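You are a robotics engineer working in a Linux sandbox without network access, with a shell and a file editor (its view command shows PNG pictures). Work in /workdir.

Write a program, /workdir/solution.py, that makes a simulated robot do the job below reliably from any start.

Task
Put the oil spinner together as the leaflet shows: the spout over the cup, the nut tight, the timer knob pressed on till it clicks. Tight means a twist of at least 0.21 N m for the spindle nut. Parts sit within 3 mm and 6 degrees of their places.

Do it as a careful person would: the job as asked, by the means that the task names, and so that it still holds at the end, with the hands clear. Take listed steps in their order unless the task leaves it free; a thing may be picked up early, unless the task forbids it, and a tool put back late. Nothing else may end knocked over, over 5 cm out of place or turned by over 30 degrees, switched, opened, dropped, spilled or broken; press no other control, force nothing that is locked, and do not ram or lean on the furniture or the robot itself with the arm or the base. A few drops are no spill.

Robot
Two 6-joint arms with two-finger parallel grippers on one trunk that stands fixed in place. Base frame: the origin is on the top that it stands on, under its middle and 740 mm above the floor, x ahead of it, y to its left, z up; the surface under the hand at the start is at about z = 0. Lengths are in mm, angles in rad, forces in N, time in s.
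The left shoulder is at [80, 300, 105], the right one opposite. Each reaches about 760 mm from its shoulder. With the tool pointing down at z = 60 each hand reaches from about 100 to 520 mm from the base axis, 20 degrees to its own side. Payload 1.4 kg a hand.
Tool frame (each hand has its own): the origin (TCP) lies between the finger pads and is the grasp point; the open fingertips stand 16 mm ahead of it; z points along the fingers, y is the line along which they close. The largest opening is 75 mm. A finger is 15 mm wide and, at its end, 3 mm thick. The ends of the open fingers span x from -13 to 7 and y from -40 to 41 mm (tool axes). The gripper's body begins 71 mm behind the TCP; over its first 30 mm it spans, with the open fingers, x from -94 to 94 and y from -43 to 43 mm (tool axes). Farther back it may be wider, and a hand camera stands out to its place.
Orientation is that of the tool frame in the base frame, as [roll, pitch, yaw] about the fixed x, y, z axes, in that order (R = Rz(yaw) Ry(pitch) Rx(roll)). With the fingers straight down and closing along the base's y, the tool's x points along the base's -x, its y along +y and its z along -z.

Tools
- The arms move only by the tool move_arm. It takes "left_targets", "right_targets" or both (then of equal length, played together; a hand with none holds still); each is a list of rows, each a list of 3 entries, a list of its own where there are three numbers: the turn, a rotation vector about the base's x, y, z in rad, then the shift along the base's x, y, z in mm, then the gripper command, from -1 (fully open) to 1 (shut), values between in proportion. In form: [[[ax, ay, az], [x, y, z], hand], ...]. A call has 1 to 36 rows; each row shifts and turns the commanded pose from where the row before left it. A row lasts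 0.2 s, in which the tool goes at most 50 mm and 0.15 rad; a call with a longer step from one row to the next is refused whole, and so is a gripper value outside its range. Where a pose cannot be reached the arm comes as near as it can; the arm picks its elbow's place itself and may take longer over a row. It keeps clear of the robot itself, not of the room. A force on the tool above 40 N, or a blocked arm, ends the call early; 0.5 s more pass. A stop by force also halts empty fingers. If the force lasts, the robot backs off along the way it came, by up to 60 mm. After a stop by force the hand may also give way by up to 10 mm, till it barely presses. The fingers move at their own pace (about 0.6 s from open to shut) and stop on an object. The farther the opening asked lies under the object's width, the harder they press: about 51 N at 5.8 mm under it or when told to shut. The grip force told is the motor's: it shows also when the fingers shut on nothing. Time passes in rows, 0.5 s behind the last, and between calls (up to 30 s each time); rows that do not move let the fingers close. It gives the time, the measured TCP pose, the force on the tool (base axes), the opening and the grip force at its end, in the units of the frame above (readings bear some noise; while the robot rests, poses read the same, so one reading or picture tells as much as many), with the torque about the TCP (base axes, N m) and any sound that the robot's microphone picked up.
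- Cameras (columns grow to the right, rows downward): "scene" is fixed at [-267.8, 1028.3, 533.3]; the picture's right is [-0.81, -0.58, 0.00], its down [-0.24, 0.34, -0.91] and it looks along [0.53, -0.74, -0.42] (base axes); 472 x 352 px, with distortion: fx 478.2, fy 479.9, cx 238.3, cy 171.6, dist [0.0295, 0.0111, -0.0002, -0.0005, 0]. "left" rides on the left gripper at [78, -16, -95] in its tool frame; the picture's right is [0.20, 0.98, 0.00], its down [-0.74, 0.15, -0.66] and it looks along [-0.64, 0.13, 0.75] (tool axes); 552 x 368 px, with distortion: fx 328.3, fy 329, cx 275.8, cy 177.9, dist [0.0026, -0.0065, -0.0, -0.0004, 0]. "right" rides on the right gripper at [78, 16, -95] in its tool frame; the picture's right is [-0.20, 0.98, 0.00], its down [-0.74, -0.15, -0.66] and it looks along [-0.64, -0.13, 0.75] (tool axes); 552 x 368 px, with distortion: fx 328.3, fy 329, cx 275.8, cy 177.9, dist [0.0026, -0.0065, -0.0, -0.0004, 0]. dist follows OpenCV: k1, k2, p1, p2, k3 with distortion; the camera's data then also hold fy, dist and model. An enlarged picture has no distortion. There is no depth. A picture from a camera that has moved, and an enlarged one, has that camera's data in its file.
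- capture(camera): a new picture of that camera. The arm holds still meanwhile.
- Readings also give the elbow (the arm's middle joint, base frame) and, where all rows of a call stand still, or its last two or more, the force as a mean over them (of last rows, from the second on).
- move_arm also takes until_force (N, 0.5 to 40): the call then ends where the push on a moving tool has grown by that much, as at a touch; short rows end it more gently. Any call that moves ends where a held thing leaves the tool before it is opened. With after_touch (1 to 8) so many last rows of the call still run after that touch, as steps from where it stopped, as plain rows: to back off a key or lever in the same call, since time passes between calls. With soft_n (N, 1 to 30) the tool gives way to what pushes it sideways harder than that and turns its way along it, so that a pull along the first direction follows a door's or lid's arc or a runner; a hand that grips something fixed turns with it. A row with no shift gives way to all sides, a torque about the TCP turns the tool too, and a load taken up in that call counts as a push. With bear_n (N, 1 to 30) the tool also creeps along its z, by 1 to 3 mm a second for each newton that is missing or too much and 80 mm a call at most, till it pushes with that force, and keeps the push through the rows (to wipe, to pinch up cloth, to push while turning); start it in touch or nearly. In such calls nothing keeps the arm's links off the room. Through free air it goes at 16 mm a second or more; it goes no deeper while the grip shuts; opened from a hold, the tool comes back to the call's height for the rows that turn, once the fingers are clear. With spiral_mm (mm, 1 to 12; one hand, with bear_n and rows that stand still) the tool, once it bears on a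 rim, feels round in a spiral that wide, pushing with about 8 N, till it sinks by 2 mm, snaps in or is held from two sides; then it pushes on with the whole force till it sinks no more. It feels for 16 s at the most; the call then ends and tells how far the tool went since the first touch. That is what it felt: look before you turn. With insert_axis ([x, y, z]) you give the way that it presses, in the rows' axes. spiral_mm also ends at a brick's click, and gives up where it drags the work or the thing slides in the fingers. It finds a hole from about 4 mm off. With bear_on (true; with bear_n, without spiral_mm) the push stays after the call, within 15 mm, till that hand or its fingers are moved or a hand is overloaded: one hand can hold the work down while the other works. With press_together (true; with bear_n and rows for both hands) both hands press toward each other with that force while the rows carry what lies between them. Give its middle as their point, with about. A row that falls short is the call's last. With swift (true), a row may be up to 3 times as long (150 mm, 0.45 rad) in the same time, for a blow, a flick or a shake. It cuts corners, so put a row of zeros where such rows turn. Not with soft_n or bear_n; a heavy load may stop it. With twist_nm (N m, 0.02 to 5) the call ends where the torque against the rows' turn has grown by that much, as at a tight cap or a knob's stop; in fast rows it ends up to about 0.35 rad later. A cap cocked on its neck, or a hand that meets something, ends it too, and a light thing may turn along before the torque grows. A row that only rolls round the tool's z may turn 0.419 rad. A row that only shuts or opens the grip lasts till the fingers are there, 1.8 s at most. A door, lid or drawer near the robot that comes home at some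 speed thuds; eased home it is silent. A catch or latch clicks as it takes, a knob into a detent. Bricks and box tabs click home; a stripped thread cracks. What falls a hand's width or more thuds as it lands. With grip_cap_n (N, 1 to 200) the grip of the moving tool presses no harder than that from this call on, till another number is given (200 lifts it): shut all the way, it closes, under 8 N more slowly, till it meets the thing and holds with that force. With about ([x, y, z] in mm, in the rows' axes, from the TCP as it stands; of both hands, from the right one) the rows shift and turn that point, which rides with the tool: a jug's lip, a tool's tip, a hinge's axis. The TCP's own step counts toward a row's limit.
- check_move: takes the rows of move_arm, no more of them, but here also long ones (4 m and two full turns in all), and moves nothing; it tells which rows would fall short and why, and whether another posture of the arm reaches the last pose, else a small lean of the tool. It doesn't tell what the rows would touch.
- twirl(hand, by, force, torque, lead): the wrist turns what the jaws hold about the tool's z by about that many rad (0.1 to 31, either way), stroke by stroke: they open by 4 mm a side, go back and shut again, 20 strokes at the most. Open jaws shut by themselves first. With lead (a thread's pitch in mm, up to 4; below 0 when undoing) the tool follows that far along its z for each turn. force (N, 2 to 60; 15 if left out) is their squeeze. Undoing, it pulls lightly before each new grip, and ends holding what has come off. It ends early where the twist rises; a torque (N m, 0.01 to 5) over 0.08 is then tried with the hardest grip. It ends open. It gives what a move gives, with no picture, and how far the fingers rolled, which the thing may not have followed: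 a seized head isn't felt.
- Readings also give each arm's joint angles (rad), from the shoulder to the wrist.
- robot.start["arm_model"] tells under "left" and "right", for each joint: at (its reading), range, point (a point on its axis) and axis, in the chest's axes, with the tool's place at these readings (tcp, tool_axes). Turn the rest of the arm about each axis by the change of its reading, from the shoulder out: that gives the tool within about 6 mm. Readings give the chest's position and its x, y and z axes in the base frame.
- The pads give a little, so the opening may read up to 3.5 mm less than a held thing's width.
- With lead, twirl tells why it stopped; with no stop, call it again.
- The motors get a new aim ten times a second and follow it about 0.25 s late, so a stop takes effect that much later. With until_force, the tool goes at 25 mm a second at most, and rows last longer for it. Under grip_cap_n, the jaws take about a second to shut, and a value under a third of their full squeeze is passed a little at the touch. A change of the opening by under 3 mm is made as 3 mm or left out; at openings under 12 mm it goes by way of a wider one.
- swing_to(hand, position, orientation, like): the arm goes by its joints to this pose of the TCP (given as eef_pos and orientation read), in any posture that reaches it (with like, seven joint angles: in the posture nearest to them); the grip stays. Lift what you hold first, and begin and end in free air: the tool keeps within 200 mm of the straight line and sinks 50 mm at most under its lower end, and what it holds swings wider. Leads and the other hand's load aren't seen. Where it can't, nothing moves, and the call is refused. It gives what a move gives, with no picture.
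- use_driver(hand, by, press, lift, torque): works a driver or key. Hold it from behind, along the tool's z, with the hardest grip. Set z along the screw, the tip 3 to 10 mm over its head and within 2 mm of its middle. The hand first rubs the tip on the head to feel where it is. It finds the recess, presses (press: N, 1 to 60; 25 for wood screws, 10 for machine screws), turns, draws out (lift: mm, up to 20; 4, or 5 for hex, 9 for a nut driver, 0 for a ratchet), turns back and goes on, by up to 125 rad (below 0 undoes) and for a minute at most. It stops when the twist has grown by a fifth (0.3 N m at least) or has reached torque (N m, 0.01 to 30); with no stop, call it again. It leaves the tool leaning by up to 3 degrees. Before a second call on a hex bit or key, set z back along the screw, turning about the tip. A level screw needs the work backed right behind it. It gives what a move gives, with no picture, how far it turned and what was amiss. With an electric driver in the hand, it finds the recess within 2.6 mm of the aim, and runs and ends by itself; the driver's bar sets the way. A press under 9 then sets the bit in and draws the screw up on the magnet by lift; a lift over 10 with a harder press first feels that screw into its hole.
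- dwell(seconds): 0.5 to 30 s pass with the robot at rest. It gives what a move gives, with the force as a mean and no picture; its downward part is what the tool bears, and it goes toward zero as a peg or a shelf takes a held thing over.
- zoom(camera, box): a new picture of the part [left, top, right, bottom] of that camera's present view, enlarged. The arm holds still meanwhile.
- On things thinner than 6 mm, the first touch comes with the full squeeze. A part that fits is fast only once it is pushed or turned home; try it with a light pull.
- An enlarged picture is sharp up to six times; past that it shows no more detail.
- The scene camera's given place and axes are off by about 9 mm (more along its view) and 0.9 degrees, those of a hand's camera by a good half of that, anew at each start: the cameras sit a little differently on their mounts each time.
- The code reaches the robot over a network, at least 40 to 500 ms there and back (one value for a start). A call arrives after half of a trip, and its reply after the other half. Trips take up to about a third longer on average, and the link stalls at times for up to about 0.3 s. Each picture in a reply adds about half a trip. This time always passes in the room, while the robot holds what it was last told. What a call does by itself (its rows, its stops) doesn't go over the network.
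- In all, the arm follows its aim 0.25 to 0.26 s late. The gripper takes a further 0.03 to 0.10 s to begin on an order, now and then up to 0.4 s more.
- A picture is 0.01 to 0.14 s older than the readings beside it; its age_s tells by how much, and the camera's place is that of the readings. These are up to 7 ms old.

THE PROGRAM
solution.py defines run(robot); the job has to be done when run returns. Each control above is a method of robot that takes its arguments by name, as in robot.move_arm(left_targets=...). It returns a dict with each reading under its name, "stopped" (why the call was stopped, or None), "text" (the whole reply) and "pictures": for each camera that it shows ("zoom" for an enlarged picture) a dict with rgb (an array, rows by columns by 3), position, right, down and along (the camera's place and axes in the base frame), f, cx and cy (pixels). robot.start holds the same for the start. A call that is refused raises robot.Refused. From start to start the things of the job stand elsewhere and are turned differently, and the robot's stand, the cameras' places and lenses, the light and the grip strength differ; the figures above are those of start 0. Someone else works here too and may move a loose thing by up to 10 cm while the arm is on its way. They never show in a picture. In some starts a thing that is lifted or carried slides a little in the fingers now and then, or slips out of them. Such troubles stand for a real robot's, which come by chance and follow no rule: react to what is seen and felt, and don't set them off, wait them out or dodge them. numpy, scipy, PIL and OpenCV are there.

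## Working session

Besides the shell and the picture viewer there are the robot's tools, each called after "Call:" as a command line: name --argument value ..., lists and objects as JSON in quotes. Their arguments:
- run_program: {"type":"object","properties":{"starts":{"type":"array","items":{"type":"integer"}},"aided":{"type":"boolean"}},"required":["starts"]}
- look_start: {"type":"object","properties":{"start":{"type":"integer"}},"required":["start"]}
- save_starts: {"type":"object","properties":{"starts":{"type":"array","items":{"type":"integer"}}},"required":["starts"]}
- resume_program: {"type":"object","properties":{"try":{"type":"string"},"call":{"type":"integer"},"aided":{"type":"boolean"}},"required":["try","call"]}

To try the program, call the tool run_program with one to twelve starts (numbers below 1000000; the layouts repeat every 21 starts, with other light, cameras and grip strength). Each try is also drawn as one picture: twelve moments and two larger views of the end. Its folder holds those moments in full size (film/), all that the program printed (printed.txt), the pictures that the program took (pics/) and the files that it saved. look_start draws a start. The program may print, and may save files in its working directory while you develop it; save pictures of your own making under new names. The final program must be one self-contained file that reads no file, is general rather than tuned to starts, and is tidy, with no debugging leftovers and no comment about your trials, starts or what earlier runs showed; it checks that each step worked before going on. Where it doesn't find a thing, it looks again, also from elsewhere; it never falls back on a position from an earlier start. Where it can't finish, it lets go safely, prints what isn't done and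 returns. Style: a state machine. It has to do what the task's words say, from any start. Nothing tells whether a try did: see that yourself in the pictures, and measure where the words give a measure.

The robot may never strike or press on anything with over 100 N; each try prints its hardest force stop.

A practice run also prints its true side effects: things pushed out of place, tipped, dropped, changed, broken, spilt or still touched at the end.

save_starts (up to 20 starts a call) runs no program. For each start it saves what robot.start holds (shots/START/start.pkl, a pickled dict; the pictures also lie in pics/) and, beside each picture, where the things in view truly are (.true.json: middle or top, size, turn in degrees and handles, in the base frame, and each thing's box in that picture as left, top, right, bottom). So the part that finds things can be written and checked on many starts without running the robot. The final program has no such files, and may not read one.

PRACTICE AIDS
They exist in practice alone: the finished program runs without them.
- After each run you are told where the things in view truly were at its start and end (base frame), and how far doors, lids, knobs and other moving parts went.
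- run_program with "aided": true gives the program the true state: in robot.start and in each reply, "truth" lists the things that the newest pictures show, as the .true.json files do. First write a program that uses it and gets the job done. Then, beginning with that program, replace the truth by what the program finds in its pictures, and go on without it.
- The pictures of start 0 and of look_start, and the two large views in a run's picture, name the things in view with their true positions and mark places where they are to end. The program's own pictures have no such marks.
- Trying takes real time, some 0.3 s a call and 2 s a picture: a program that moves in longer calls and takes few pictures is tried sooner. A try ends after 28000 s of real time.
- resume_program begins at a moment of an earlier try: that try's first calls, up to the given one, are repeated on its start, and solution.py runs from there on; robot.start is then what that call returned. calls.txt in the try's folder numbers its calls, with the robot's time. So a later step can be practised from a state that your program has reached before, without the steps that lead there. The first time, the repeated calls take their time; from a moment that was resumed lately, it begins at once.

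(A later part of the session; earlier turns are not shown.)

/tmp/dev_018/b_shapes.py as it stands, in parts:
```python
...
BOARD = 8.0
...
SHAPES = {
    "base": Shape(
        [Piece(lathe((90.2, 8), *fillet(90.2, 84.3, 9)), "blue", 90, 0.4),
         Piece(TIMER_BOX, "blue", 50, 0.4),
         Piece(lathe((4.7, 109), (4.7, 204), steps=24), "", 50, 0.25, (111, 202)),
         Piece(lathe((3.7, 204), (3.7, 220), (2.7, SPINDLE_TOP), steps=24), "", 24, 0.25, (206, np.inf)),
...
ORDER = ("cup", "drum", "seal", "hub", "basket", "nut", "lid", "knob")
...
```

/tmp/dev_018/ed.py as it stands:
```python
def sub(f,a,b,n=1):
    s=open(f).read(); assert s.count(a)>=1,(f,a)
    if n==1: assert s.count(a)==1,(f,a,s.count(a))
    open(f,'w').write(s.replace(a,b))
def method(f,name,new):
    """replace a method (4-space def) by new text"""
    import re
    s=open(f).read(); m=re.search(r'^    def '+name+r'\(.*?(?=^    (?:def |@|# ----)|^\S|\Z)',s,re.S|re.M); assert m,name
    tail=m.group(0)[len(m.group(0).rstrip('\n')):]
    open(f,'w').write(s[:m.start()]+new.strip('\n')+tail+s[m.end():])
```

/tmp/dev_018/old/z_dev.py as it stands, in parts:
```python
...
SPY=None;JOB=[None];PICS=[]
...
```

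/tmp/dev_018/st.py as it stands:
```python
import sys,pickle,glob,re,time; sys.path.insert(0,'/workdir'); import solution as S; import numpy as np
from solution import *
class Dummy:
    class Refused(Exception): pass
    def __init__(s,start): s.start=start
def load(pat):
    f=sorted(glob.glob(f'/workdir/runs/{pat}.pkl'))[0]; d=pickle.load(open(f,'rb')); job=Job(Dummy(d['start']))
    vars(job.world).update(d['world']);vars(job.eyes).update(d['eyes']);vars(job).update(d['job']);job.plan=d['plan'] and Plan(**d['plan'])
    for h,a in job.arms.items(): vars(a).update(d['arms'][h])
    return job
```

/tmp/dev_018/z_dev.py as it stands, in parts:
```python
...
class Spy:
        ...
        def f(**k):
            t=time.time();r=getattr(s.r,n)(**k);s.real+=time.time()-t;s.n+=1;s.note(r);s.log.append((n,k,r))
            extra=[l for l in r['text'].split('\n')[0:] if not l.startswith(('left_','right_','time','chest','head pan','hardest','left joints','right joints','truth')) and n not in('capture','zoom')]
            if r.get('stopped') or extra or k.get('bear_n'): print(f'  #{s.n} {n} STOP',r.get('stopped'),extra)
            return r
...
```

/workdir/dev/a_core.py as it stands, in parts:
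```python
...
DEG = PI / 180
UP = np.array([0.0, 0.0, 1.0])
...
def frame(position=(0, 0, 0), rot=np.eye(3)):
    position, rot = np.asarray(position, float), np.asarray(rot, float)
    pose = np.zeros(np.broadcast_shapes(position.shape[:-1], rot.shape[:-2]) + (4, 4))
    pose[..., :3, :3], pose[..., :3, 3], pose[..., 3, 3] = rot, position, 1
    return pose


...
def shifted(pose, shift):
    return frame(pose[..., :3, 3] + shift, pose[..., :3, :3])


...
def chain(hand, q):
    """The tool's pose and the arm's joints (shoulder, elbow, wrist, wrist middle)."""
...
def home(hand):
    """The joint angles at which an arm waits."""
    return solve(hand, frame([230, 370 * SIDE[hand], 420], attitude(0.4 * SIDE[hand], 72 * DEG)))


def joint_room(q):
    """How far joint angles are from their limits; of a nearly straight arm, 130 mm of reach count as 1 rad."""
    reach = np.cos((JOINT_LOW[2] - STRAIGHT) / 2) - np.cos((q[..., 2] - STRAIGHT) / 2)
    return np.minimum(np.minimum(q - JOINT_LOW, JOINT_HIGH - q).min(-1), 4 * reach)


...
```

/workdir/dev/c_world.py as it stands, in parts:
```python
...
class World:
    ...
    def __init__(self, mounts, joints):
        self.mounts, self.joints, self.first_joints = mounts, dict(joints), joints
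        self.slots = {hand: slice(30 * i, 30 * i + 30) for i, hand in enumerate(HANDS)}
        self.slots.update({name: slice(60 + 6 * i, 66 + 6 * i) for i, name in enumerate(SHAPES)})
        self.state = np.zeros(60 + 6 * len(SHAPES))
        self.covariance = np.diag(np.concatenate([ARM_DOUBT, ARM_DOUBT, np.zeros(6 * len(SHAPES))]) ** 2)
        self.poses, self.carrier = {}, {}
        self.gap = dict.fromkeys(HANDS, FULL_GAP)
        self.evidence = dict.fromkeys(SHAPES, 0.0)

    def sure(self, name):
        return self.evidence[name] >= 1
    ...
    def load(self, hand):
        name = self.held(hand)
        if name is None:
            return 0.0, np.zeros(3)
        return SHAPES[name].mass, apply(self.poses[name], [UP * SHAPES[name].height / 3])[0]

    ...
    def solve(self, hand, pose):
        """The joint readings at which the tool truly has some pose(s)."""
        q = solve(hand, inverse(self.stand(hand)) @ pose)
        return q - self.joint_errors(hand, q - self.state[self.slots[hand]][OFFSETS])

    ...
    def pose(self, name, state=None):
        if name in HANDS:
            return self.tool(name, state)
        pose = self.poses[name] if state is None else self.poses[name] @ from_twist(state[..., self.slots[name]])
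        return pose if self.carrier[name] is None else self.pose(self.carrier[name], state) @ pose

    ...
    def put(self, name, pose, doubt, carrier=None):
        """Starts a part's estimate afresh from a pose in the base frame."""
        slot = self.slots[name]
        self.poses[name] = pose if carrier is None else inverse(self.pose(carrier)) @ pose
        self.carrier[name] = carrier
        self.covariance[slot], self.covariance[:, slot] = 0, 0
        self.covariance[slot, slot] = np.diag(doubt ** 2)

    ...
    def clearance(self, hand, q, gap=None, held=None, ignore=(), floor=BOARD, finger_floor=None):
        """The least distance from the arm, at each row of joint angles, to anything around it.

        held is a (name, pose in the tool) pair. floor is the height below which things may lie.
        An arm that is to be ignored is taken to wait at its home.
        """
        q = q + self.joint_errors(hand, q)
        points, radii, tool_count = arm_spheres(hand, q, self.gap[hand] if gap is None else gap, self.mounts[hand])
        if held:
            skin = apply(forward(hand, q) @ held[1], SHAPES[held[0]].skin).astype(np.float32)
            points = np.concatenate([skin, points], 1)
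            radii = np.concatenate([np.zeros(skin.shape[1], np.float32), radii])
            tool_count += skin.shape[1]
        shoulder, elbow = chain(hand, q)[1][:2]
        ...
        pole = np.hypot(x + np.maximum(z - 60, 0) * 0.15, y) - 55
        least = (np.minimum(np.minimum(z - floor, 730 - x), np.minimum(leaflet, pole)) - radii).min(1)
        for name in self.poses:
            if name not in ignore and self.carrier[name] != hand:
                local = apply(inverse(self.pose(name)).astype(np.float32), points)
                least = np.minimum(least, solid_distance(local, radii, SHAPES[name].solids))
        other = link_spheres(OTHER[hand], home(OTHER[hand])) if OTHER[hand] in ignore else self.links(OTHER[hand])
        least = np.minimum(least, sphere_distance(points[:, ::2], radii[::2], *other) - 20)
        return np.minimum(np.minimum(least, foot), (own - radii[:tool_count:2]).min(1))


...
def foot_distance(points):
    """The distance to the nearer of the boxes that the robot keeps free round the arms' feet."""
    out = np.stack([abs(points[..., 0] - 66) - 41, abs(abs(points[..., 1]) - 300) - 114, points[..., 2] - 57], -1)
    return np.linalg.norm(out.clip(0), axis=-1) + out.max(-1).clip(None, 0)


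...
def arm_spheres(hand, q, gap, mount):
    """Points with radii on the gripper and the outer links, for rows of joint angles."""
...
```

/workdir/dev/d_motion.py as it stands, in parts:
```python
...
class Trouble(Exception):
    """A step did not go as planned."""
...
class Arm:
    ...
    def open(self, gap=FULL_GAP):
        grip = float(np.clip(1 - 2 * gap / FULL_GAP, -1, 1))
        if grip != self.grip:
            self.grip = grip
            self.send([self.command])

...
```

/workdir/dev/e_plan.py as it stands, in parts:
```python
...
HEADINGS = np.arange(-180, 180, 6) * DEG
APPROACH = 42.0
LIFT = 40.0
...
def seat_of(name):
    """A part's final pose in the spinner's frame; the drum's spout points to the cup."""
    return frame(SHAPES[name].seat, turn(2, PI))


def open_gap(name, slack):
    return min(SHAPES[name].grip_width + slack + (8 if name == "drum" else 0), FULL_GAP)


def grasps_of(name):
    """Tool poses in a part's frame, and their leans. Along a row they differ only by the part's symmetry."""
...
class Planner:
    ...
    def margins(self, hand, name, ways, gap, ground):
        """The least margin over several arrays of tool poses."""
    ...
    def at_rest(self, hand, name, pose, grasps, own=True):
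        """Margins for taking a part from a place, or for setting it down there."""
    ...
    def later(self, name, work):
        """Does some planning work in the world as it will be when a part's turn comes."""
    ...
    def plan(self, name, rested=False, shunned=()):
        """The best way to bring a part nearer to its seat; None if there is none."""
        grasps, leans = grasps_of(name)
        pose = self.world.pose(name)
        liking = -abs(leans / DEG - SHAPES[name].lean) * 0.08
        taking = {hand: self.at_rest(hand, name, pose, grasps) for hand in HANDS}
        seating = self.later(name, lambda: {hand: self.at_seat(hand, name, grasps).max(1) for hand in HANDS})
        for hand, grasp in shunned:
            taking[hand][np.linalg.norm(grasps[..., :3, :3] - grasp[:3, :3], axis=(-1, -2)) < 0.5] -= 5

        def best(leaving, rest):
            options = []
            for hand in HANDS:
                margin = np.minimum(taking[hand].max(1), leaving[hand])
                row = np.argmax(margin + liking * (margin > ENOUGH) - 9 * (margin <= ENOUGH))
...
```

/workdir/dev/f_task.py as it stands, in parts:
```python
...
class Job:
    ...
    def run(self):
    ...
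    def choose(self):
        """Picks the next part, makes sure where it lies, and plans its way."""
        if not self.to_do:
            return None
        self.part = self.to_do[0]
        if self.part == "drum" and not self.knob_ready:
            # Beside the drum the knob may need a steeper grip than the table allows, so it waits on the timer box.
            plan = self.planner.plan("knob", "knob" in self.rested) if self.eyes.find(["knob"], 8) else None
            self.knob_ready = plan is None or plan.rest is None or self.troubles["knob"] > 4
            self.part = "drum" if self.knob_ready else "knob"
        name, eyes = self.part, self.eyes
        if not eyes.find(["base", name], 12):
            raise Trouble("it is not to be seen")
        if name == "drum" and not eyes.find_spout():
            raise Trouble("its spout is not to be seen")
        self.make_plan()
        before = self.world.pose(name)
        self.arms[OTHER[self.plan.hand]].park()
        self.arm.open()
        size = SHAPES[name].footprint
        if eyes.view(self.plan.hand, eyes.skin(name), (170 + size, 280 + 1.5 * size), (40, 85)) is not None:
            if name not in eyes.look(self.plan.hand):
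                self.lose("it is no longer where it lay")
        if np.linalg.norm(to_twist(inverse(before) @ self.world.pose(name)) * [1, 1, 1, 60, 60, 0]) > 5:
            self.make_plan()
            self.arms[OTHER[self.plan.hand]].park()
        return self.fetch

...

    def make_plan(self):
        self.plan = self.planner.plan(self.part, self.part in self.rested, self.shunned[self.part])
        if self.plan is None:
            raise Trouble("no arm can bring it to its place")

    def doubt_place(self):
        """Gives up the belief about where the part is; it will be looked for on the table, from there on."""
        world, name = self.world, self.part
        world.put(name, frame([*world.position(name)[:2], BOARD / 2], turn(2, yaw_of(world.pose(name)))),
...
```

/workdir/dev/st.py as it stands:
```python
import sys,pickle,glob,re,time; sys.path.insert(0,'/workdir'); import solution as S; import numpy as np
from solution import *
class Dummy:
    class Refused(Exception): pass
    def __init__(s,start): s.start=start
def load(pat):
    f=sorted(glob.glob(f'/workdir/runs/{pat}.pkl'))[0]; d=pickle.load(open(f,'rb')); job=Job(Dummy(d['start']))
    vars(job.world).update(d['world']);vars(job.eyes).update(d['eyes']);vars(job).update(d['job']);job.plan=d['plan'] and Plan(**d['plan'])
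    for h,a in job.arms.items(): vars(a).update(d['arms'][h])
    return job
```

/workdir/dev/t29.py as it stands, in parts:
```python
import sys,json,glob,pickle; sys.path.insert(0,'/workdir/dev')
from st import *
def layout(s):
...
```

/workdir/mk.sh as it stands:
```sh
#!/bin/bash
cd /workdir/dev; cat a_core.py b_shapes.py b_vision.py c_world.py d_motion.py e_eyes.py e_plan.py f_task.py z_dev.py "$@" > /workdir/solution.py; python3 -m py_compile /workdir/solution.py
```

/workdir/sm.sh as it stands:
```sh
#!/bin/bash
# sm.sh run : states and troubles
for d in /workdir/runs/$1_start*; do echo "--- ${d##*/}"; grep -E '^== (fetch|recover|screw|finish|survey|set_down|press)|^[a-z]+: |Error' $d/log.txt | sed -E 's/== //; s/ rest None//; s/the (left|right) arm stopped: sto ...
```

```bash
cd /workdir; cat > /tmp/a.py <<'E'
import sys; sys.path.insert(0,'/workdir/dev')
from t29 import *
np.set_printoptions(precision=2,suppress=True,linewidth=190)
j=layout(3);w=j.world;name='nut'
for n in ORDER[:5]: w.put(n,w.pose('base')@seat_of(n),np.zeros(6),'base')
gr,le=grasps_of(name)
hand='right'
tk=j.planner.at_rest(hand,name,w.pose(name),gr)
tools=w.pose(name)@gr
for l in range(17):
    q=w.solve(hand,tools[l]);jr=np.min([joint_room(w.solve(hand,t)) for t in (tools[l],tools[l]@frame(-APPROACH*UP),shifted(tools[l],LIFT*UP))],axis=0)
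    c=w.clearance(hand,q,open_gap(name,16),None,[name,'left'],BOARD,-9)
    c[jr<.02]=-99;k=c.argmax()
    pts,rad,tc=arm_spheres(hand,q[k][None],open_gap(name,16),w.mounts[hand]);sh,el=chain(hand,q[k])[1][:2]
    upper=np.stack([sh+s*(el-sh) for s in (0,.25,.5)]);own=(np.linalg.norm(pts[0,:tc,None]-upper,axis=-1).min(-1)-54-rad[:tc]);f=foot_distance(pts[0,:tc])-rad[:tc]
    print(round(le[l]/DEG),'room',jr.max().round(2),'best',c.max().round(1),round(HEADINGS[k]/DEG),'margin',tk[l].max().round(1),'own %.1f foot %.1f'%(own.min(),f.min()),pts[0,f.argmin()].round(),q[k])
E
python3 /tmp/a.py
```

```text
-55 room 0.23 best -24.3 48 margin 0.0 own -11.2 foot -6.2 [ 101. -354.   21.] [ 0.32  0.39  2.46  1.18 -0.42  0.31]
-50 room 0.21 best -11.5 -72 margin 0.0 own 16.0 foot -9.6 [  97. -391.   40.] [-1.08  0.49  2.19  1.33  0.13 -0.11]
-45 room 0.2 best -2.4 -30 margin 0.0 own -2.3 foot -1.4 [ 106. -385.   19.] [-0.62  0.41  2.21  1.31 -0.07  0.07]
-40 room 0.2 best -5.0 -42 margin 0.0 own -4.5 foot -5.0 [ 102. -381.   19.] [-0.75  0.33  2.24  1.27 -0.01  0.01]
-35 room 0.2 best -3.3 36 margin 0.0 own -2.4 foot -3.3 [ 104. -349.   18.] [ 0.08  0.03  2.51  1.14 -0.3   0.46]
-30 room 0.2 best -1.3 30 margin 0.0 own -2.1 foot -1.2 [ 106. -346.   17.] [-0.02 -0.04  2.51  1.14 -0.26  0.48]
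-25 room 0.21 best -1.0 30 margin 0.0 own -6.9 foot -1.0 [ 106. -346.   16.] [-0.05 -0.15  2.53  1.13 -0.23  0.53]
-20 room 0.22 best -1.4 24 margin 0.0 own -6.8 foot 1.4 [ 108. -344.   16.] [-0.15 -0.22  2.54  1.12 -0.19  0.54]
-15 room 0.24 best -2.5 18 margin 0.0 own -6.9 foot 4.1 [ 111. -342.   15.] [-0.25 -0.29  2.54  1.11 -0.14  0.55]
-10 room 0.26 best -4.0 12 margin 0.0 own -6.9 foot 7.0 [ 114. -341.   14.] [-0.35 -0.37  2.56  1.1  -0.09  0.55]
-5 room 0.28 best -6.1 6 margin 0.0 own -7.5 foot 10.2 [ 117. -339.   14.] [-0.44 -0.45  2.58  1.09 -0.05  0.55]
0 room 0.29 best -12.2 6 margin 0.0 own -13.7 foot 9.2 [ 116. -326.   56.] [-0.51 -0.55  2.6   1.09 -0.    0.61]
5 room 0.3 best -13.7 -84 margin 0.0 own -11.3 foot -13.7 [  90. -361.   43.] [-0.93 -0.63  2.63  1.07 -0.04 -0.53]
10 room 0.3 best -14.5 -78 margin 0.0 own -14.7 foot -14.5 [  90. -363.   42.] [-0.84 -0.74  2.66  1.07 -0.09 -0.51]
15 room 0.29 best -15.5 -72 margin 0.0 own -17.7 foot -15.5 [  89. -365.   41.] [-0.76 -0.85  2.69  1.07 -0.12 -0.48]
20 room 0.28 best -17.8 -72 margin 0.0 own -25.3 foot -16.7 [  88. -363.   40.] [-0.67 -0.96  2.71  1.09 -0.19 -0.56]
25 room 0.25 best -21.2 -72 margin 0.0 own -31.9 foot -18.1 [  88. -361.   39.] [-0.53 -1.05  2.74  1.12 -0.28 -0.68]
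```

```bash
cd /workdir/dev; python3 - <<'E'
from ed import *
sub('c_world.py','''        return np.minimum(np.minimum(least, foot), (own - radii[:tool_count:2]).min(1))
''','''        return np.minimum(least, np.minimum(foot, (own - radii[:tool_count:2]).min(1)) + self.daring)
''')
sub('c_world.py','''        self.evidence = dict.fromkeys(SHAPES, 0.0)
''','''        self.evidence = dict.fromkeys(SHAPES, 0.0)
        self.daring = 0.0
''')
sub('c_world.py','''        An arm that is to be ignored is taken to wait at its home.
''','''        An arm that is to be ignored is taken to wait at its home. The robot keeps clear of its
        own body anyway, so that may be taken to be slimmer by the world's daring.
''')
sub('e_plan.py','''        seating = self.later(name, lambda: {hand: self.at_seat''','''        if max(margins.max() for margins in taking.values()) < 3:
            return None
        seating = self.later(name, lambda: {hand: self.at_seat''')
method('f_task.py','make_plan','''
    def make_plan(self):
        for self.world.daring in (0, 5, 10, 15):
            self.plan = self.planner.plan(self.part, self.part in self.rested, self.shunned[self.part])
            if self.plan:
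                return
        raise Trouble("no arm can bring it to its place")
''')
sub('f_task.py','''        for self.world.daring in (0, 5, 10, 15):
''','''        for daring in (0, 5, 10, 15):
            self.world.daring = daring
''')
E
cat > x.py <<'E'
LIMIT=1700
def MAIN(job):
    y=SPY.truth['base']['centre'][1] if 'base' in SPY.truth else -102
    job.to_do=['seal','hub','basket','nut'] if abs(y+102)<6 else ['drum','lid','knob'];print('variant',y,job.to_do);job.run()
E
cd ..; ./mk.sh x.py; python3 dev/lint.py; cat > /tmp/a.py <<'E'
import sys; sys.path.insert(0,'/workdir/dev')
from t29 import *
j=layout(3);w=j.world;j.part='nut'
for n in ORDER[:5]: w.put(n,w.pose('base')@seat_of(n),np.zeros(6),'base')
t=time.time();j.make_plan();p=j.plan;print(w.daring,p.hand,np.arctan2(-p.grasp[2,0],-p.grasp[2,2])/DEG,p.margin,p.rest,time.time()-t)
for s in (3,10,1,5,0,14): print(s,[t['centre'] for c in ('scene','left','right') for t in json.load(open(f'/workdir/shots/{s}/pics/000_{c}.true.json'))['things'] if t['name'].endswith('base')])
E
OMP_NUM_THREADS=1 python3 /tmp/a.py
```

```text
unused ['os']
5 right -29.999999999999996 2.503869270139747 None 27.83089852333069
3 [[291.0, -102.0, 111.0], [291.0, -102.0, 111.0], [291.0, -102.0, 111.0]]
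10 [[292.0, -139.0, 111.0], [292.0, -139.0, 111.0], [292.0, -139.0, 111.0]]
1 [[342.0, 192.0, 111.0], [342.0, 192.0, 111.0], [342.0, 192.0, 111.0]]
5 [[355.0, 68.0, 111.0], [355.0, 68.0, 111.0], [355.0, 68.0, 111.0]]
0 [[305.0, 169.0, 111.0], [305.0, 169.0, 111.0], [305.0, 169.0, 111.0]]
14 [[337.0, -125.0, 111.0], [337.0, -125.0, 111.0], [337.0, -125.0, 111.0]]
```

Call:
run_program --starts '[3,10,1,5,0,14]' --aided true

```text
start 3: the program ran to its end; ended at 495 s after 273 calls; force stops 0; side effects: none; picture: runs/019_start3/film.png
truly, at the start (base frame, mm): spinner motor base middle [291.0, -102.0, 111.0], turned 160.0 degrees; steel drum middle [439.0, 193.0, 72.0], turned -87.0 degrees; perforated basket middle [218.0, -547.0, 43.0], turned -172.0 degrees; rubber seal middle [135.0, 212.0, 6.0], turned 142.0 degrees; brass hub middle [240.0, 158.0, 16.0], turned -121.0 degrees; oil cup middle [280.0, 314.0, 36.0], turned -172.0 degrees; clear lid middle [516.0, -547.0, 36.0], turned -179.0 degrees; spindle nut middle [127.0, -366.0, 12.0], turned 17.0 degrees; timer knob middle [89.0, 76.0, 11.0], turned -57.0 degrees; drum board middle [370.0, 200.0, 4.0], turned -90.0 degrees; basket board middle [363.0, -486.0, 4.0], turned -85.0 degrees; leaflet middle [645.0, -120.0, 133.0], turned -90.0 degrees; orange t-shirt middle [206.0, 468.0, 34.0], its own corners (two of the hem, then the upper outer ends) [[250.0, 454.0, 1.0], [194.0, 451.0, 2.0], [102.0, 446.0, 1.0], [254.0, 519.0, 1.0]], the middle of its top edge [169.0, 472.0, 55.0], 19% lying open; folded blue t-shirt middle [600.0, 505.0, 31.0], turned -89.0 degrees; folded blue t-shirt middle [610.0, 509.0, 10.0], turned -91.0 degrees
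truly, at the end (base frame, mm): spinner motor base middle [291.0, -102.0, 111.0], turned 160.0 degrees; steel drum middle [439.0, 193.0, 72.0], turned -87.0 degrees; perforated basket middle [218.0, -547.0, 43.0], turned -172.0 degrees; rubber seal middle [154.0, 148.0, 6.0], turned 151.0 degrees; brass hub middle [240.0, 158.0, 16.0], turned -121.0 degrees; oil cup middle [280.0, 314.0, 36.0], turned -172.0 degrees; clear lid middle [516.0, -547.0, 36.0], turned -179.0 degrees; spindle nut middle [127.0, -366.0, 12.0], turned 17.0 degrees; timer knob middle [89.0, 76.0, 11.0], turned -57.0 degrees; orange t-shirt middle [206.0, 468.0, 34.0], its own corners (two of the hem, then the upper outer ends) [[250.0, 454.0, 1.0], [194.0, 451.0, 2.0], [102.0, 446.0, 1.0], [254.0, 519.0, 1.0]], the middle of its top edge [169.0, 472.0, 55.0], 19% lying open
real 624s (robot 573) cpu 48 calls 273 pics 106
left to do ['seal', 'hub', 'basket', 'nut'] {'seal': 9}

start 10: the program ran to its end; ended at 480 s after 267 calls; force stops 0; side effects: none; picture: runs/019_start10/film.png
truly, at the start (base frame, mm): spinner motor base middle [292.0, -139.0, 111.0], turned 13.0 degrees; steel drum middle [461.0, 244.0, 72.0], turned -4.0 degrees; perforated basket middle [198.0, -574.0, 42.0], turned -142.0 degrees; rubber seal middle [73.0, 156.0, 6.0], turned -101.0 degrees; brass hub middle [295.0, 190.0, 16.0], turned -90.0 degrees; oil cup middle [207.0, 322.0, 36.0], turned 149.0 degrees; clear lid middle [438.0, -480.0, 38.0], turned 20.0 degrees; spindle nut middle [163.0, -411.0, 12.0], turned 177.0 degrees; timer knob middle [308.0, 128.0, 19.0], turned 111.0 degrees; drum board middle [370.0, 200.0, 4.0], turned -90.0 degrees; basket board middle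 [370.0, -440.0, 4.0], turned -90.0 degrees; orange t-shirt middle [206.0, 468.0, 34.0], its own corners (two of the hem, then the upper outer ends) [[250.0, 454.0, 1.0], [194.0, 451.0, 2.0], [102.0, 446.0, 1.0], [254.0, 519.0, 1.0]], the middle of its top edge [169.0, 472.0, 55.0], 19% lying open; leaflet middle [645.0, -120.0, 133.0], turned -90.0 degrees; folded blue t-shirt middle [600.0, 505.0, 31.0], turned -89.0 degrees; folded blue t-shirt middle [610.0, 509.0, 10.0], turned -91.0 degrees; white cloth middle [251.0, 679.0, 48.0], its own corners [[290.0, 675.0, 31.0], [333.0, 755.0, 31.0], [143.0, 695.0, 31.0], [211.0, 590.0, 31.0]], 30% lying open
truly, at the end (base frame, mm): spinner motor base middle [292.0, -139.0, 111.0], turned 13.0 degrees; steel drum middle [279.0, -142.0, 149.0], turned 14.0 degrees; perforated basket middle [198.0, -574.0, 42.0], turned -142.0 degrees; rubber seal middle [73.0, 156.0, 6.0], turned -101.0 degrees; brass hub middle [295.0, 190.0, 16.0], turned -90.0 degrees; oil cup middle [207.0, 322.0, 36.0], turned 149.0 degrees; clear lid middle [298.0, -136.0, 235.0], turned 78.0 degrees; spindle nut middle [163.0, -411.0, 12.0], turned 177.0 degrees; timer knob middle [414.0, -110.0, 71.0], turned 111.0 degrees; orange t-shirt middle [206.0, 468.0, 34.0], its own corners (two of the hem, then the upper outer ends) [[250.0, 454.0, 1.0], [194.0, 451.0, 2.0], [102.0, 446.0, 1.0], [254.0, 519.0, 1.0]], the middle of its top edge [169.0, 472.0, 55.0], 19% lying open; drum board middle [370.0, 200.0, 4.0], turned -90.0 degrees
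real 563s (robot 519) cpu 41 calls 267 pics 100
left to do [] {'drum': 1, 'knob': 1}

start 1: the program ran to its end; ended at 428 s after 226 calls; force stops 0; side effects: none; picture: runs/019_start1/film.png
truly, at the start (base frame, mm): spinner motor base middle [342.0, 192.0, 111.0], turned -93.0 degrees; steel drum middle [441.0, 537.0, 72.0], turned -88.0 degrees; perforated basket middle [145.0, -80.0, 43.0], turned -82.0 degrees; rubber seal middle [227.0, 411.0, 14.0], turned -3.0 degrees; brass hub middle [52.0, 568.0, 8.0], turned 12.0 degrees; oil cup middle [244.0, 618.0, 36.0], turned 123.0 degrees; clear lid middle [483.0, -229.0, 36.0], turned -136.0 degrees; spindle nut middle [232.0, -254.0, 20.0], turned -136.0 degrees; timer knob middle [62.0, 455.0, 11.0], turned -1.0 degrees; basket board middle [320.0, -140.0, 4.0], turned -90.0 degrees; leaflet middle [595.0, 180.0, 133.0], turned -90.0 degrees; drum board middle [371.0, 545.0, 4.0], turned -88.0 degrees
truly, at the end (base frame, mm): spinner motor base middle [342.0, 192.0, 111.0], turned -93.0 degrees; steel drum middle [343.0, 204.0, 149.0], turned -92.0 degrees; perforated basket middle [145.0, -80.0, 43.0], turned -82.0 degrees; rubber seal middle [227.0, 411.0, 14.0], turned -3.0 degrees; brass hub middle [52.0, 568.0, 8.0], turned 12.0 degrees; oil cup middle [244.0, 618.0, 36.0], turned 123.0 degrees; clear lid middle [341.0, 187.0, 235.0], turned -108.0 degrees; spindle nut middle [232.0, -254.0, 20.0], turned -136.0 degrees; timer knob middle [336.0, 68.0, 71.0], turned -23.0 degrees
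real 520s (robot 463) cpu 55 calls 226 pics 95
left to do [] {'drum': 1, 'lid': 1, 'knob': 1}

start 5: the program ran to its end; ended at 461 s after 262 calls; force stops 0; side effects: none; picture: runs/019_start5/film.png
truly, at the start (base frame, mm): spinner motor base middle [355.0, 68.0, 111.0], turned -10.0 degrees; steel drum middle [430.0, 371.0, 72.0], turned -92.0 degrees; perforated basket middle [238.0, -295.0, 43.0], turned 69.0 degrees; rubber seal middle [288.0, 297.0, 14.0], turned -92.0 degrees; brass hub middle [189.0, 462.0, 15.0], turned 41.0 degrees; oil cup middle [274.0, 473.0, 36.0], turned -92.0 degrees; clear lid middle [486.0, -357.0, 36.0], turned 174.0 degrees; spindle nut middle [163.0, -143.0, 12.0], turned 35.0 degrees; timer knob middle [207.0, 382.0, 19.0], turned -164.0 degrees; basket board middle [370.0, -240.0, 4.0], turned -90.0 degrees; drum board middle [361.0, 385.0, 4.0], turned -92.0 degrees; leaflet middle [645.0, 80.0, 133.0], turned -90.0 degrees; orange t-shirt middle [206.0, 668.0, 34.0], its own corners (two of the hem, then the upper outer ends) [[250.0, 654.0, 1.0], [194.0, 651.0, 2.0], [102.0, 646.0, 1.0], [254.0, 719.0, 1.0]], the middle of its top edge [169.0, 672.0, 55.0], 19% lying open
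truly, at the end (base frame, mm): spinner motor base middle [355.0, 68.0, 111.0], turned -10.0 degrees; steel drum middle [343.0, 70.0, 149.0], turned -10.0 degrees; perforated basket middle [238.0, -295.0, 43.0], turned 69.0 degrees; brass hub middle [189.0, 462.0, 15.0], turned 41.0 degrees; oil cup middle [274.0, 473.0, 36.0], turned -92.0 degrees; clear lid middle [362.0, 68.0, 235.0], turned -127.0 degrees; spindle nut middle [163.0, -143.0, 12.0], turned 35.0 degrees; timer knob middle [363.0, 66.0, 276.0], turned -169.0 degrees; leaflet middle [645.0, 80.0, 133.0], turned -90.0 degrees; drum board middle [361.0, 385.0, 4.0], turned -92.0 degrees; basket board middle [370.0, -240.0, 4.0], turned -90.0 degrees
real 541s (robot 476) cpu 61 calls 262 pics 94
left to do ['knob'] {'knob': 9}

start 0: the program ran to its end; ended at 368 s after 209 calls; force stops 0; side effects: none; picture: runs/019_start0/film.png
truly, at the start (base frame, mm): spinner motor base middle [305.0, 169.0, 111.0], turned 4.0 degrees; steel drum middle [441.0, 545.0, 72.0], turned 77.0 degrees; perforated basket middle [278.0, -90.0, 43.0], turned -90.0 degrees; rubber seal middle [236.0, 507.0, 14.0], turned -103.0 degrees; brass hub middle [166.0, 448.0, 12.0], turned -12.0 degrees; oil cup middle [283.0, 607.0, 36.0], turned 72.0 degrees; clear lid middle [518.0, -175.0, 38.0], turned 60.0 degrees; spindle nut middle [110.0, -65.0, 12.0], turned 103.0 degrees; timer knob middle [82.0, 470.0, 11.0], turned 141.0 degrees; basket board middle [370.0, -140.0, 4.0], turned -90.0 degrees; drum board middle [358.0, 507.0, 4.0], turned -90.0 degrees; leaflet middle [645.0, 180.0, 133.0], turned -90.0 degrees
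truly, at the end (base frame, mm): spinner motor base middle [305.0, 169.0, 111.0], turned 4.0 degrees; steel drum middle [292.0, 168.0, 149.0], turned 5.0 degrees; perforated basket middle [278.0, -90.0, 43.0], turned -90.0 degrees; rubber seal middle [236.0, 507.0, 14.0], turned -103.0 degrees; brass hub middle [166.0, 448.0, 12.0], turned -12.0 degrees; oil cup middle [283.0, 607.0, 36.0], turned 72.0 degrees; clear lid middle [310.0, 169.0, 235.0], turned 65.0 degrees; timer knob middle [429.0, 178.0, 71.0], turned 64.0 degrees
real 428s (robot 393) cpu 34 calls 209 pics 86
left to do [] {'lid': 2}

start 14: the program ran to its end; ended at 426 s after 236 calls; force stops 0; side effects: none; picture: runs/019_start14/film.png
truly, at the start (base frame, mm): spinner motor base middle [337.0, -125.0, 111.0], turned -4.0 degrees; steel drum middle [438.0, 186.0, 72.0], turned -89.0 degrees; perforated basket middle [182.0, -421.0, 42.0], turned -179.0 degrees; brass hub middle [116.0, 142.0, 8.0], turned 125.0 degrees; oil cup middle [231.0, 276.0, 36.0], turned 78.0 degrees; clear lid middle [372.0, -387.0, 38.0], turned 92.0 degrees; spindle nut middle [110.0, -566.0, 12.0], turned -21.0 degrees; timer knob middle [299.0, 172.0, 19.0], turned 150.0 degrees; drum board middle [369.0, 196.0, 4.0], turned -90.0 degrees; basket board middle [370.0, -440.0, 4.0], turned -90.0 degrees; orange t-shirt middle [206.0, 468.0, 34.0], its own corners (two of the hem, then the upper outer ends) [[250.0, 454.0, 1.0], [194.0, 451.0, 2.0], [102.0, 446.0, 1.0], [254.0, 519.0, 1.0]], the middle of its top edge [169.0, 472.0, 55.0], 19% lying open; leaflet middle [645.0, -120.0, 133.0], turned -90.0 degrees; folded blue t-shirt middle [600.0, 505.0, 31.0], turned -89.0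 degrees; folded blue t-shirt middle [610.0, 509.0, 10.0], turned -91.0 degrees; white cloth middle [251.0, 679.0, 48.0], its own corners [[290.0, 675.0, 31.0], [333.0, 755.0, 31.0], [143.0, 695.0, 31.0], [211.0, 590.0, 31.0]], 30% lying open
truly, at the end (base frame, mm): spinner motor base middle [337.0, -125.0, 111.0], turned -4.0 degrees; steel drum middle [324.0, -124.0, 149.0], turned -4.0 degrees; perforated basket middle [182.0, -421.0, 42.0], turned -179.0 degrees; rubber seal middle [299.0, 106.0, 14.0], turned -90.0 degrees; brass hub middle [116.0, 142.0, 8.0], turned 125.0 degrees; clear lid middle [343.0, -126.0, 235.0], turned 120.0 degrees; spindle nut middle [110.0, -566.0, 12.0], turned -21.0 degrees; orange t-shirt middle [206.0, 468.0, 34.0], its own corners (two of the hem, then the upper outer ends) [[250.0, 454.0, 1.0], [194.0, 451.0, 2.0], [102.0, 446.0, 1.0], [254.0, 519.0, 1.0]], the middle of its top edge [169.0, 472.0, 55.0], 19% lying open; basket board middle [370.0, -440.0, 4.0], turned -90.0 degrees
real 474s (robot 421) cpu 51 calls 236 pics 82
left to do ['knob'] {'knob': 9}
```

```bash
cd /workdir; ./sm.sh 019 | cut -c1-1100; for s in 10 1 0; do echo "-- $s"; grep -E "^push|heard|CHECK|spout views| spout q" runs/019_start$s/log.txt | cut -c1-150; done
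```

```text
--- 019_start0
survey base #18 t45 | drum #39 t102 left/45 m22 | lid #82 t174 right/60 m22 | lid: the right arm finds no free way | lid: it cannot be seated as it is held | set_down lid #98 t200 | lid #109 t221 right/60 m22 | knob #155 t296 left/-25 m5 | press knob #193 t338 | finish knob #204 t355 | 
--- 019_start1
survey base #16 t36 | knob #37 t91 left/10 m8 rest [347.5  51.1  60. ] | knob: it is no longer where it lay | knob #49 t112 left/10 m8 rest [348.2  50.7  60. ] | set_down knob #59 t129 | drum #81 t169 left/50 m22 | drum: the left arm cannot reach there | lid #129 t255 right/60 m18 | lid: it is no longer where it lay | lid #144 t283 right/60 m18 | knob #189 t373 right/-40 m7 | press knob #213 t402 | finish knob #222 t415 | 
--- 019_start10
survey base #21 t59 | drum #65 t176 left/55 m14 | drum:  the arm was blocked | lid #115 t260 right/40 m21 | knob #167 t342 left/-35 m6 | knob: the left arm cannot reach there | press knob #254 t452 | finish knob #263 t467 | 
--- 019_start14
survey base #23 t56 | drum #41 t105 left/50 m13 rest [437.7 164.6   5.7] | set_down drum #51 t120 | drum #63 t145 right/55 m14 | lid #102 t211 right/40 m21 | knob #143 t274 right/-30 m4 | knob: it cannot be seated as it is held | set_down knob #153 t293 | knob #165 t312 right/-30 m4 | knob: the right arm finds no free way | knob: the right arm finds no free way | set_down knob #176 t325 | knob #188 t346 right/-30 m4 | knob: the right arm finds no free way | knob: the right arm finds no free way | knob: the right arm finds no free way | set_down knob #200 t360 | knob #211 t382 right/-30 m4 | knob: the right arm finds no free way | knob: the right arm finds no free way | knob: the right arm finds no free way | finish knob #223 t396 | set_down knob #223 t396 | 
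--- 019_start3
survey base #21 t56 | seal #39 t106 left/-0 m10 rest [155. 150.   4.] | set_down seal #49 t138 | seal #62 t164 right/30 m11 | seal: it sticks on the spindle | seal: it sticks on the spindle | seal: it sticks on the spindle | set_down seal #117 t242 | seal #134 t274 right/30 m11 | seal: it sticks on the spindle | seal: it sticks on the spindle | seal: it sticks on the spindle | set_down seal #186 t351 | seal #201 t382 right/25 m11 | seal: it sticks on the spindle | seal: it sticks on the spindle | seal: it sticks on the spindle | finish seal #258 t462 | set_down seal #259 t466 | 
--- 019_start5
survey base #25 t56 | knob #43 t107 left/20 m2 rest [494.1  57.7  60. ] | set_down knob #53 t122 | drum #73 t164 left/45 m20 rest [427.9 351.6   8.1] | set_down drum #86 t181 | drum #101 t207 left/45 m22 | lid #138 t270 right/50 m21 | knob #193 t343 left/-30 m2 rest [230. -25.   4.] | set_down knob #204 t356 | knob #217 t387 left/40 m2 rest [362.  66. 266.] | set_down knob #231 t403 | knob #248 t432 right/-55 m4 | knob: the right arm finds no free way | knob: the right arm finds no free way | knob: the right arm finds no free way | set_down knob #260 t454 | knob: the arm finds no place to set it down | set_down knob #260 t454 | knob: the arm finds no place to set it down | set_down knob #260 t454 | knob: the arm finds no place to set it down | set_down knob #260 t454 | knob: the arm finds no place to set it down | set_down knob #260 t454 | knob: the arm finds no place to set it down | set_down knob #260 t454 | knob: the arm finds no place to set it down | finish knob #260 t454 | set_down knob #260 t454 | 
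-- 10
  #63l spout q0.64 s0 n19 6 err [-1.4  1.9 -1.7] tilt 0.6/0 yaw -1.0
  #65l spout q0.65 s3 n21 6 err [-0.4  2.4 -1.7] tilt 0.6/0 yaw -0.6
  #83r spout q0.72 s1 n27 7 err [ 1.2  1.1 -2.6] tilt 5.5/5 yaw 0.5
  #89r spout q0.63 s1 n30 6 err [ 2.1  1.5 -2.3] tilt 1.7/3 yaw 0.6
  #94r spout q0.68 s3 n29 7 err [ 2.6  1.8 -3.1] tilt 3.2/4 yaw 0.2
spout views [(np.float64(0.8), 0), (np.float64(0.76), 25)]
  #97r spout q0.84 s2 n34 8 err [ 1.2  1.4 -2.6] tilt 0.7/1 yaw -0.1
  #101r spout q0.77 s3 n34 8 err [ 0.7  0.4 -1.6] tilt 0.7/0 yaw -0.4
  #105r spout q0.83 s0 n34 8 err [ 0.6  1.  -1.5] tilt 0.4/0 yaw 0.1
  #108r spout q0.85 s1 n34 8 err [ 0.5  0.8 -1.2] tilt 0.5/0 yaw 0.2
  #112l spout q0.53 s2 n30 5 err [ 1.  -1.3 -2.5] tilt 1.1/0 yaw -1.8
CHECK drum {'drum', 'spout', 'base'} [-0.8  0.8 -2.5 -1.  -0.3 -2. ]
CHECK lid {'drum', 'lid'} [ 2.1 -1.2 -2.2 -1.  -0.8  0. ]
push 8 [ 1.6  2.3 -8.1  2.1  0.8  1.4] F[-2.8  2.5  7.8] T[-6.  4. -2.]
push 12 [ 0.9  2.7 -9.7  1.8  1.   1.5] F[-0.7  0.2 13.4] T[2. 6. 1.]
  #257 move_arm STOP None ['heard: snap', 'stops so far: 1']
push 16 [  0.9   3.8 -11.7   2.1   1.3   1.4] F[-1.6  1.6 13.6] T[-29.   5.   3.]
CHECK knob {'drum', 'knob', 'base'} [ 0.4  1.1  3.  -0.   0.3 -0.1]
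-- 1
  #78l spout q0.76 s4 n27 8 err [ 1.8 -4.1 -1.6] tilt 0.8/0 yaw -1.0
  #81l spout q0.64 s2 n15 6 err [ 1.8 -4.1 -1.6] tilt 0.7/0 yaw -1.4
spout views [(np.float64(0.0), 0), (np.float64(0.66), 25), (np.float64(0.37), -25), (np.float64(0.67), 45), (np.float64(0.59), -45)]
  #112r spout q0.71 s1 n21 7 err [-1.  -2.  -1.5] tilt 0.2/1 yaw -0.9
  #126l spout q0.63 s2 n30 6 err [ 0.2 -2.5 -3.4] tilt 1.2/0 yaw -2.2
CHECK drum {'spout', 'base', 'drum'} [-1.1 -0.4 -3.4  0.9 -0.8 -1.2]
  #172l spout q0.67 s3 n18 7 err [ 1.1 -0.6 -2.7] tilt 0.8/0 yaw -2.0
CHECK lid {'lid', 'drum'} [-0.   1.1 -2.7  0.4 -1.8 -0.2]
push 8 [ 2.1 -2.2 -5.5  0.7 -0.2  1.7] F[1.4 0.1 9.8] T[-2.  6.  0.]
push 12 [ 2.8 -2.6 -6.8  0.6 -0.3  1.6] F[ 1.3  0.4 15.1] T[-3.  3. -1.]
  #216 move_arm STOP None ['heard: snap']
push 16 [ 3.5 -3.  -8.5  0.2 -0.7  1.4] F[ 0.8  1.6 16.9] T[ 0. 13.  5.]
CHECK knob {'base', 'knob', 'drum'} [ 0.9 -1.2  1.1  1.1  0.4 -0.1]
-- 0
  #37l spout q0.73 s1 n18 7 err [-2.  -2.4 -3.2] tilt 0.5/0 yaw 0.0
  #39l spout q0.53 s8 n26 5 err [-1.9 -3.  -4.2] tilt 0.5/0 yaw 0.7
  #56r spout q0.80 s1 n16 8 err [ 3.5 -1.3 -1.8] tilt 1.4/1 yaw -3.5
  #59r spout q0.82 s1 n24 8 err [ 3.3 -0.5 -1.5] tilt 1.8/1 yaw -3.8
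spout views [(np.float64(0.0), 0), (np.float64(0.76), 25), (np.float64(0.76), -25)]
  #63r spout q0.82 s2 n34 8 err [ 3.2 -1.  -2. ] tilt 0.2/0 yaw -0.0
  #67r spout q0.69 s1 n28 7 err [ 1.9  1.  -1.7] tilt 0.4/1 yaw -0.4
  #70r spout q0.66 s1 n25 7 err [ 1.3  0.9 -2. ] tilt 0.1/0 yaw -0.4
  #73r spout q0.73 s3 n23 7 err [ 1.7  1.5 -1.1] tilt 0.1/0 yaw -0.5
CHECK drum {'base', 'drum'} [-0.1 -0.2 -2.4 -0.1 -0.7  0.2]
  #80r spout q0.62 s1 n24 6 err [ 2.  -0.3 -1.9] tilt 0.6/0 yaw 1.5
CHECK drum {'spout', 'drum', 'base'} [ 0.  -0.2 -1.9 -0.1 -0.6  2.1]
  #137l spout q0.65 s4 n27 7 err [ 1.4 -0.7 -3. ] tilt 0.6/0 yaw -0.1
  #141l spout q0.66 s2 n27 7 err [ 1.4 -0.7 -3.1] tilt 0.6/0 yaw -0.3
  #144l spout q0.67 s1 n27 7 err [ 1.4 -0.7 -3.1] tilt 0.6/0 yaw -0.5
CHECK lid {'lid', 'drum'} [-0.3 -0.4 -3.3  0.9 -0.6  0.3]
  #152l spout q0.82 s1 n26 8 err [ 1.6 -0.7 -3.1] tilt 0.5/0 yaw -0.5
push 8 [ 2.   2.6 -5.1 -0.8 -0.3  4.5] F[-0.9  0.8  7.9] T[-2.  4. -2.]
push 12 [ 2.3  2.9 -5.7 -0.7 -0.2  4.5] F[ 0.7 -0.8 13.3] T[ 0.  6. -4.]
push 16 [ 2.3  3.2 -6.8 -0.6 -0.2  4.5] F[ 0.   0.3 15.3] T[-4.  5. -3.]
  #197 move_arm STOP None ['heard: snap']
push 20 [ 2.6  3.5 -8.1 -0.5 -0.2  4.5] F[ 0.4 -0.4 20.1] T[-9. 18. -2.]
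CHECK knob {'knob', 'base', 'drum'} [-0.2  1.7  0.8 -0.2  0.2 -0. ]
```

```bash
cd /workdir; ls; ls dev; wc -l dev/[a-fz]_*.py solution.py; cat mk.sh; cat dev/x.py; cat sm.sh lg.sh
```

```text
__pycache__
dev
lg.sh
m1.png
m2.png
mk.sh
mont.py
pics
runs
shots
sm.sh
solution.py
start0
a1.py
a2.py
a3.py
a4.py
a5.py
a6.py
a_core.py
b_shapes.py
b_vision.py
c_world.py
d_motion.py
e1.py
e2.py
e3.py
e_eyes.py
e_plan.py
ed.py
f_task.py
kin.py
lint.py
off.py
offl.py
old
sh0.py
st.py
t1.py
t10.py
t11.py
t12.py
t13.py
t14.py
t15.py
t16.py
t17.py
t18.py
t19.py
t2.py
t20.py
t21.py
t22.py
t23.py
t24.py
t25.py
t26.py
t27.py
t28.py
t29.py
t3.py
t30.py
t4.py
t5.py
t6.py
t7.py
t8.py
t9.py
vis.py
x.py
x1.py
x2.py
xh.py
z_dev.py
   171 dev/a_core.py
   147 dev/b_shapes.py
   267 dev/b_vision.py
   277 dev/c_world.py
   303 dev/d_motion.py
   361 dev/e_eyes.py
   190 dev/e_plan.py
   566 dev/f_task.py
   100 dev/z_dev.py
  2386 solution.py
  4768 total
#!/bin/bash
cd /workdir/dev; cat a_core.py b_shapes.py b_vision.py c_world.py d_motion.py e_eyes.py e_plan.py f_task.py z_dev.py "$@" > /workdir/solution.py; python3 -m py_compile /workdir/solution.py
LIMIT=1700
def MAIN(job):
    y=SPY.truth['base']['centre'][1] if 'base' in SPY.truth else -102
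    job.to_do=['seal','hub','basket','nut'] if abs(y+102)<6 else ['drum','lid','knob'];print('variant',y,job.to_do);job.run()
#!/bin/bash
# sm.sh run : states and troubles
for d in /workdir/runs/$1_start*; do echo "--- ${d##*/}"; grep -E '^== (fetch|recover|screw|finish|survey|set_down|press)|^[a-z]+: |Error' $d/log.txt | sed -E 's/== //; s/ rest None//; s/the (left|right) arm stopped: stopped in row [0-9]+ \([a-z ]+\)://; s/; the commanded.*//; s/ lean /\//; s/fetch //' | grep -v '^recover' | awk '{printf "%s | ", $0} END {print ""}' | cut -c1-${W:-1500}; done
#!/bin/bash
# lg.sh run [from-pattern] : condensed log
f=$(ls -d /workdir/runs/$1)/log.txt
if [ -n "$2" ]; then sed -n "/$2/,/${3:-^real}/p" $f; else cat $f; fi | { if [ -z "$V" ]; then grep -v -E '^  #[0-9]+[lr] [a-z]+ q[0-9. sn/-]+ +(err.*)?$|^  mount|^  settle|^gap'; else cat; fi; } | cut -c1-${W:-170}
```

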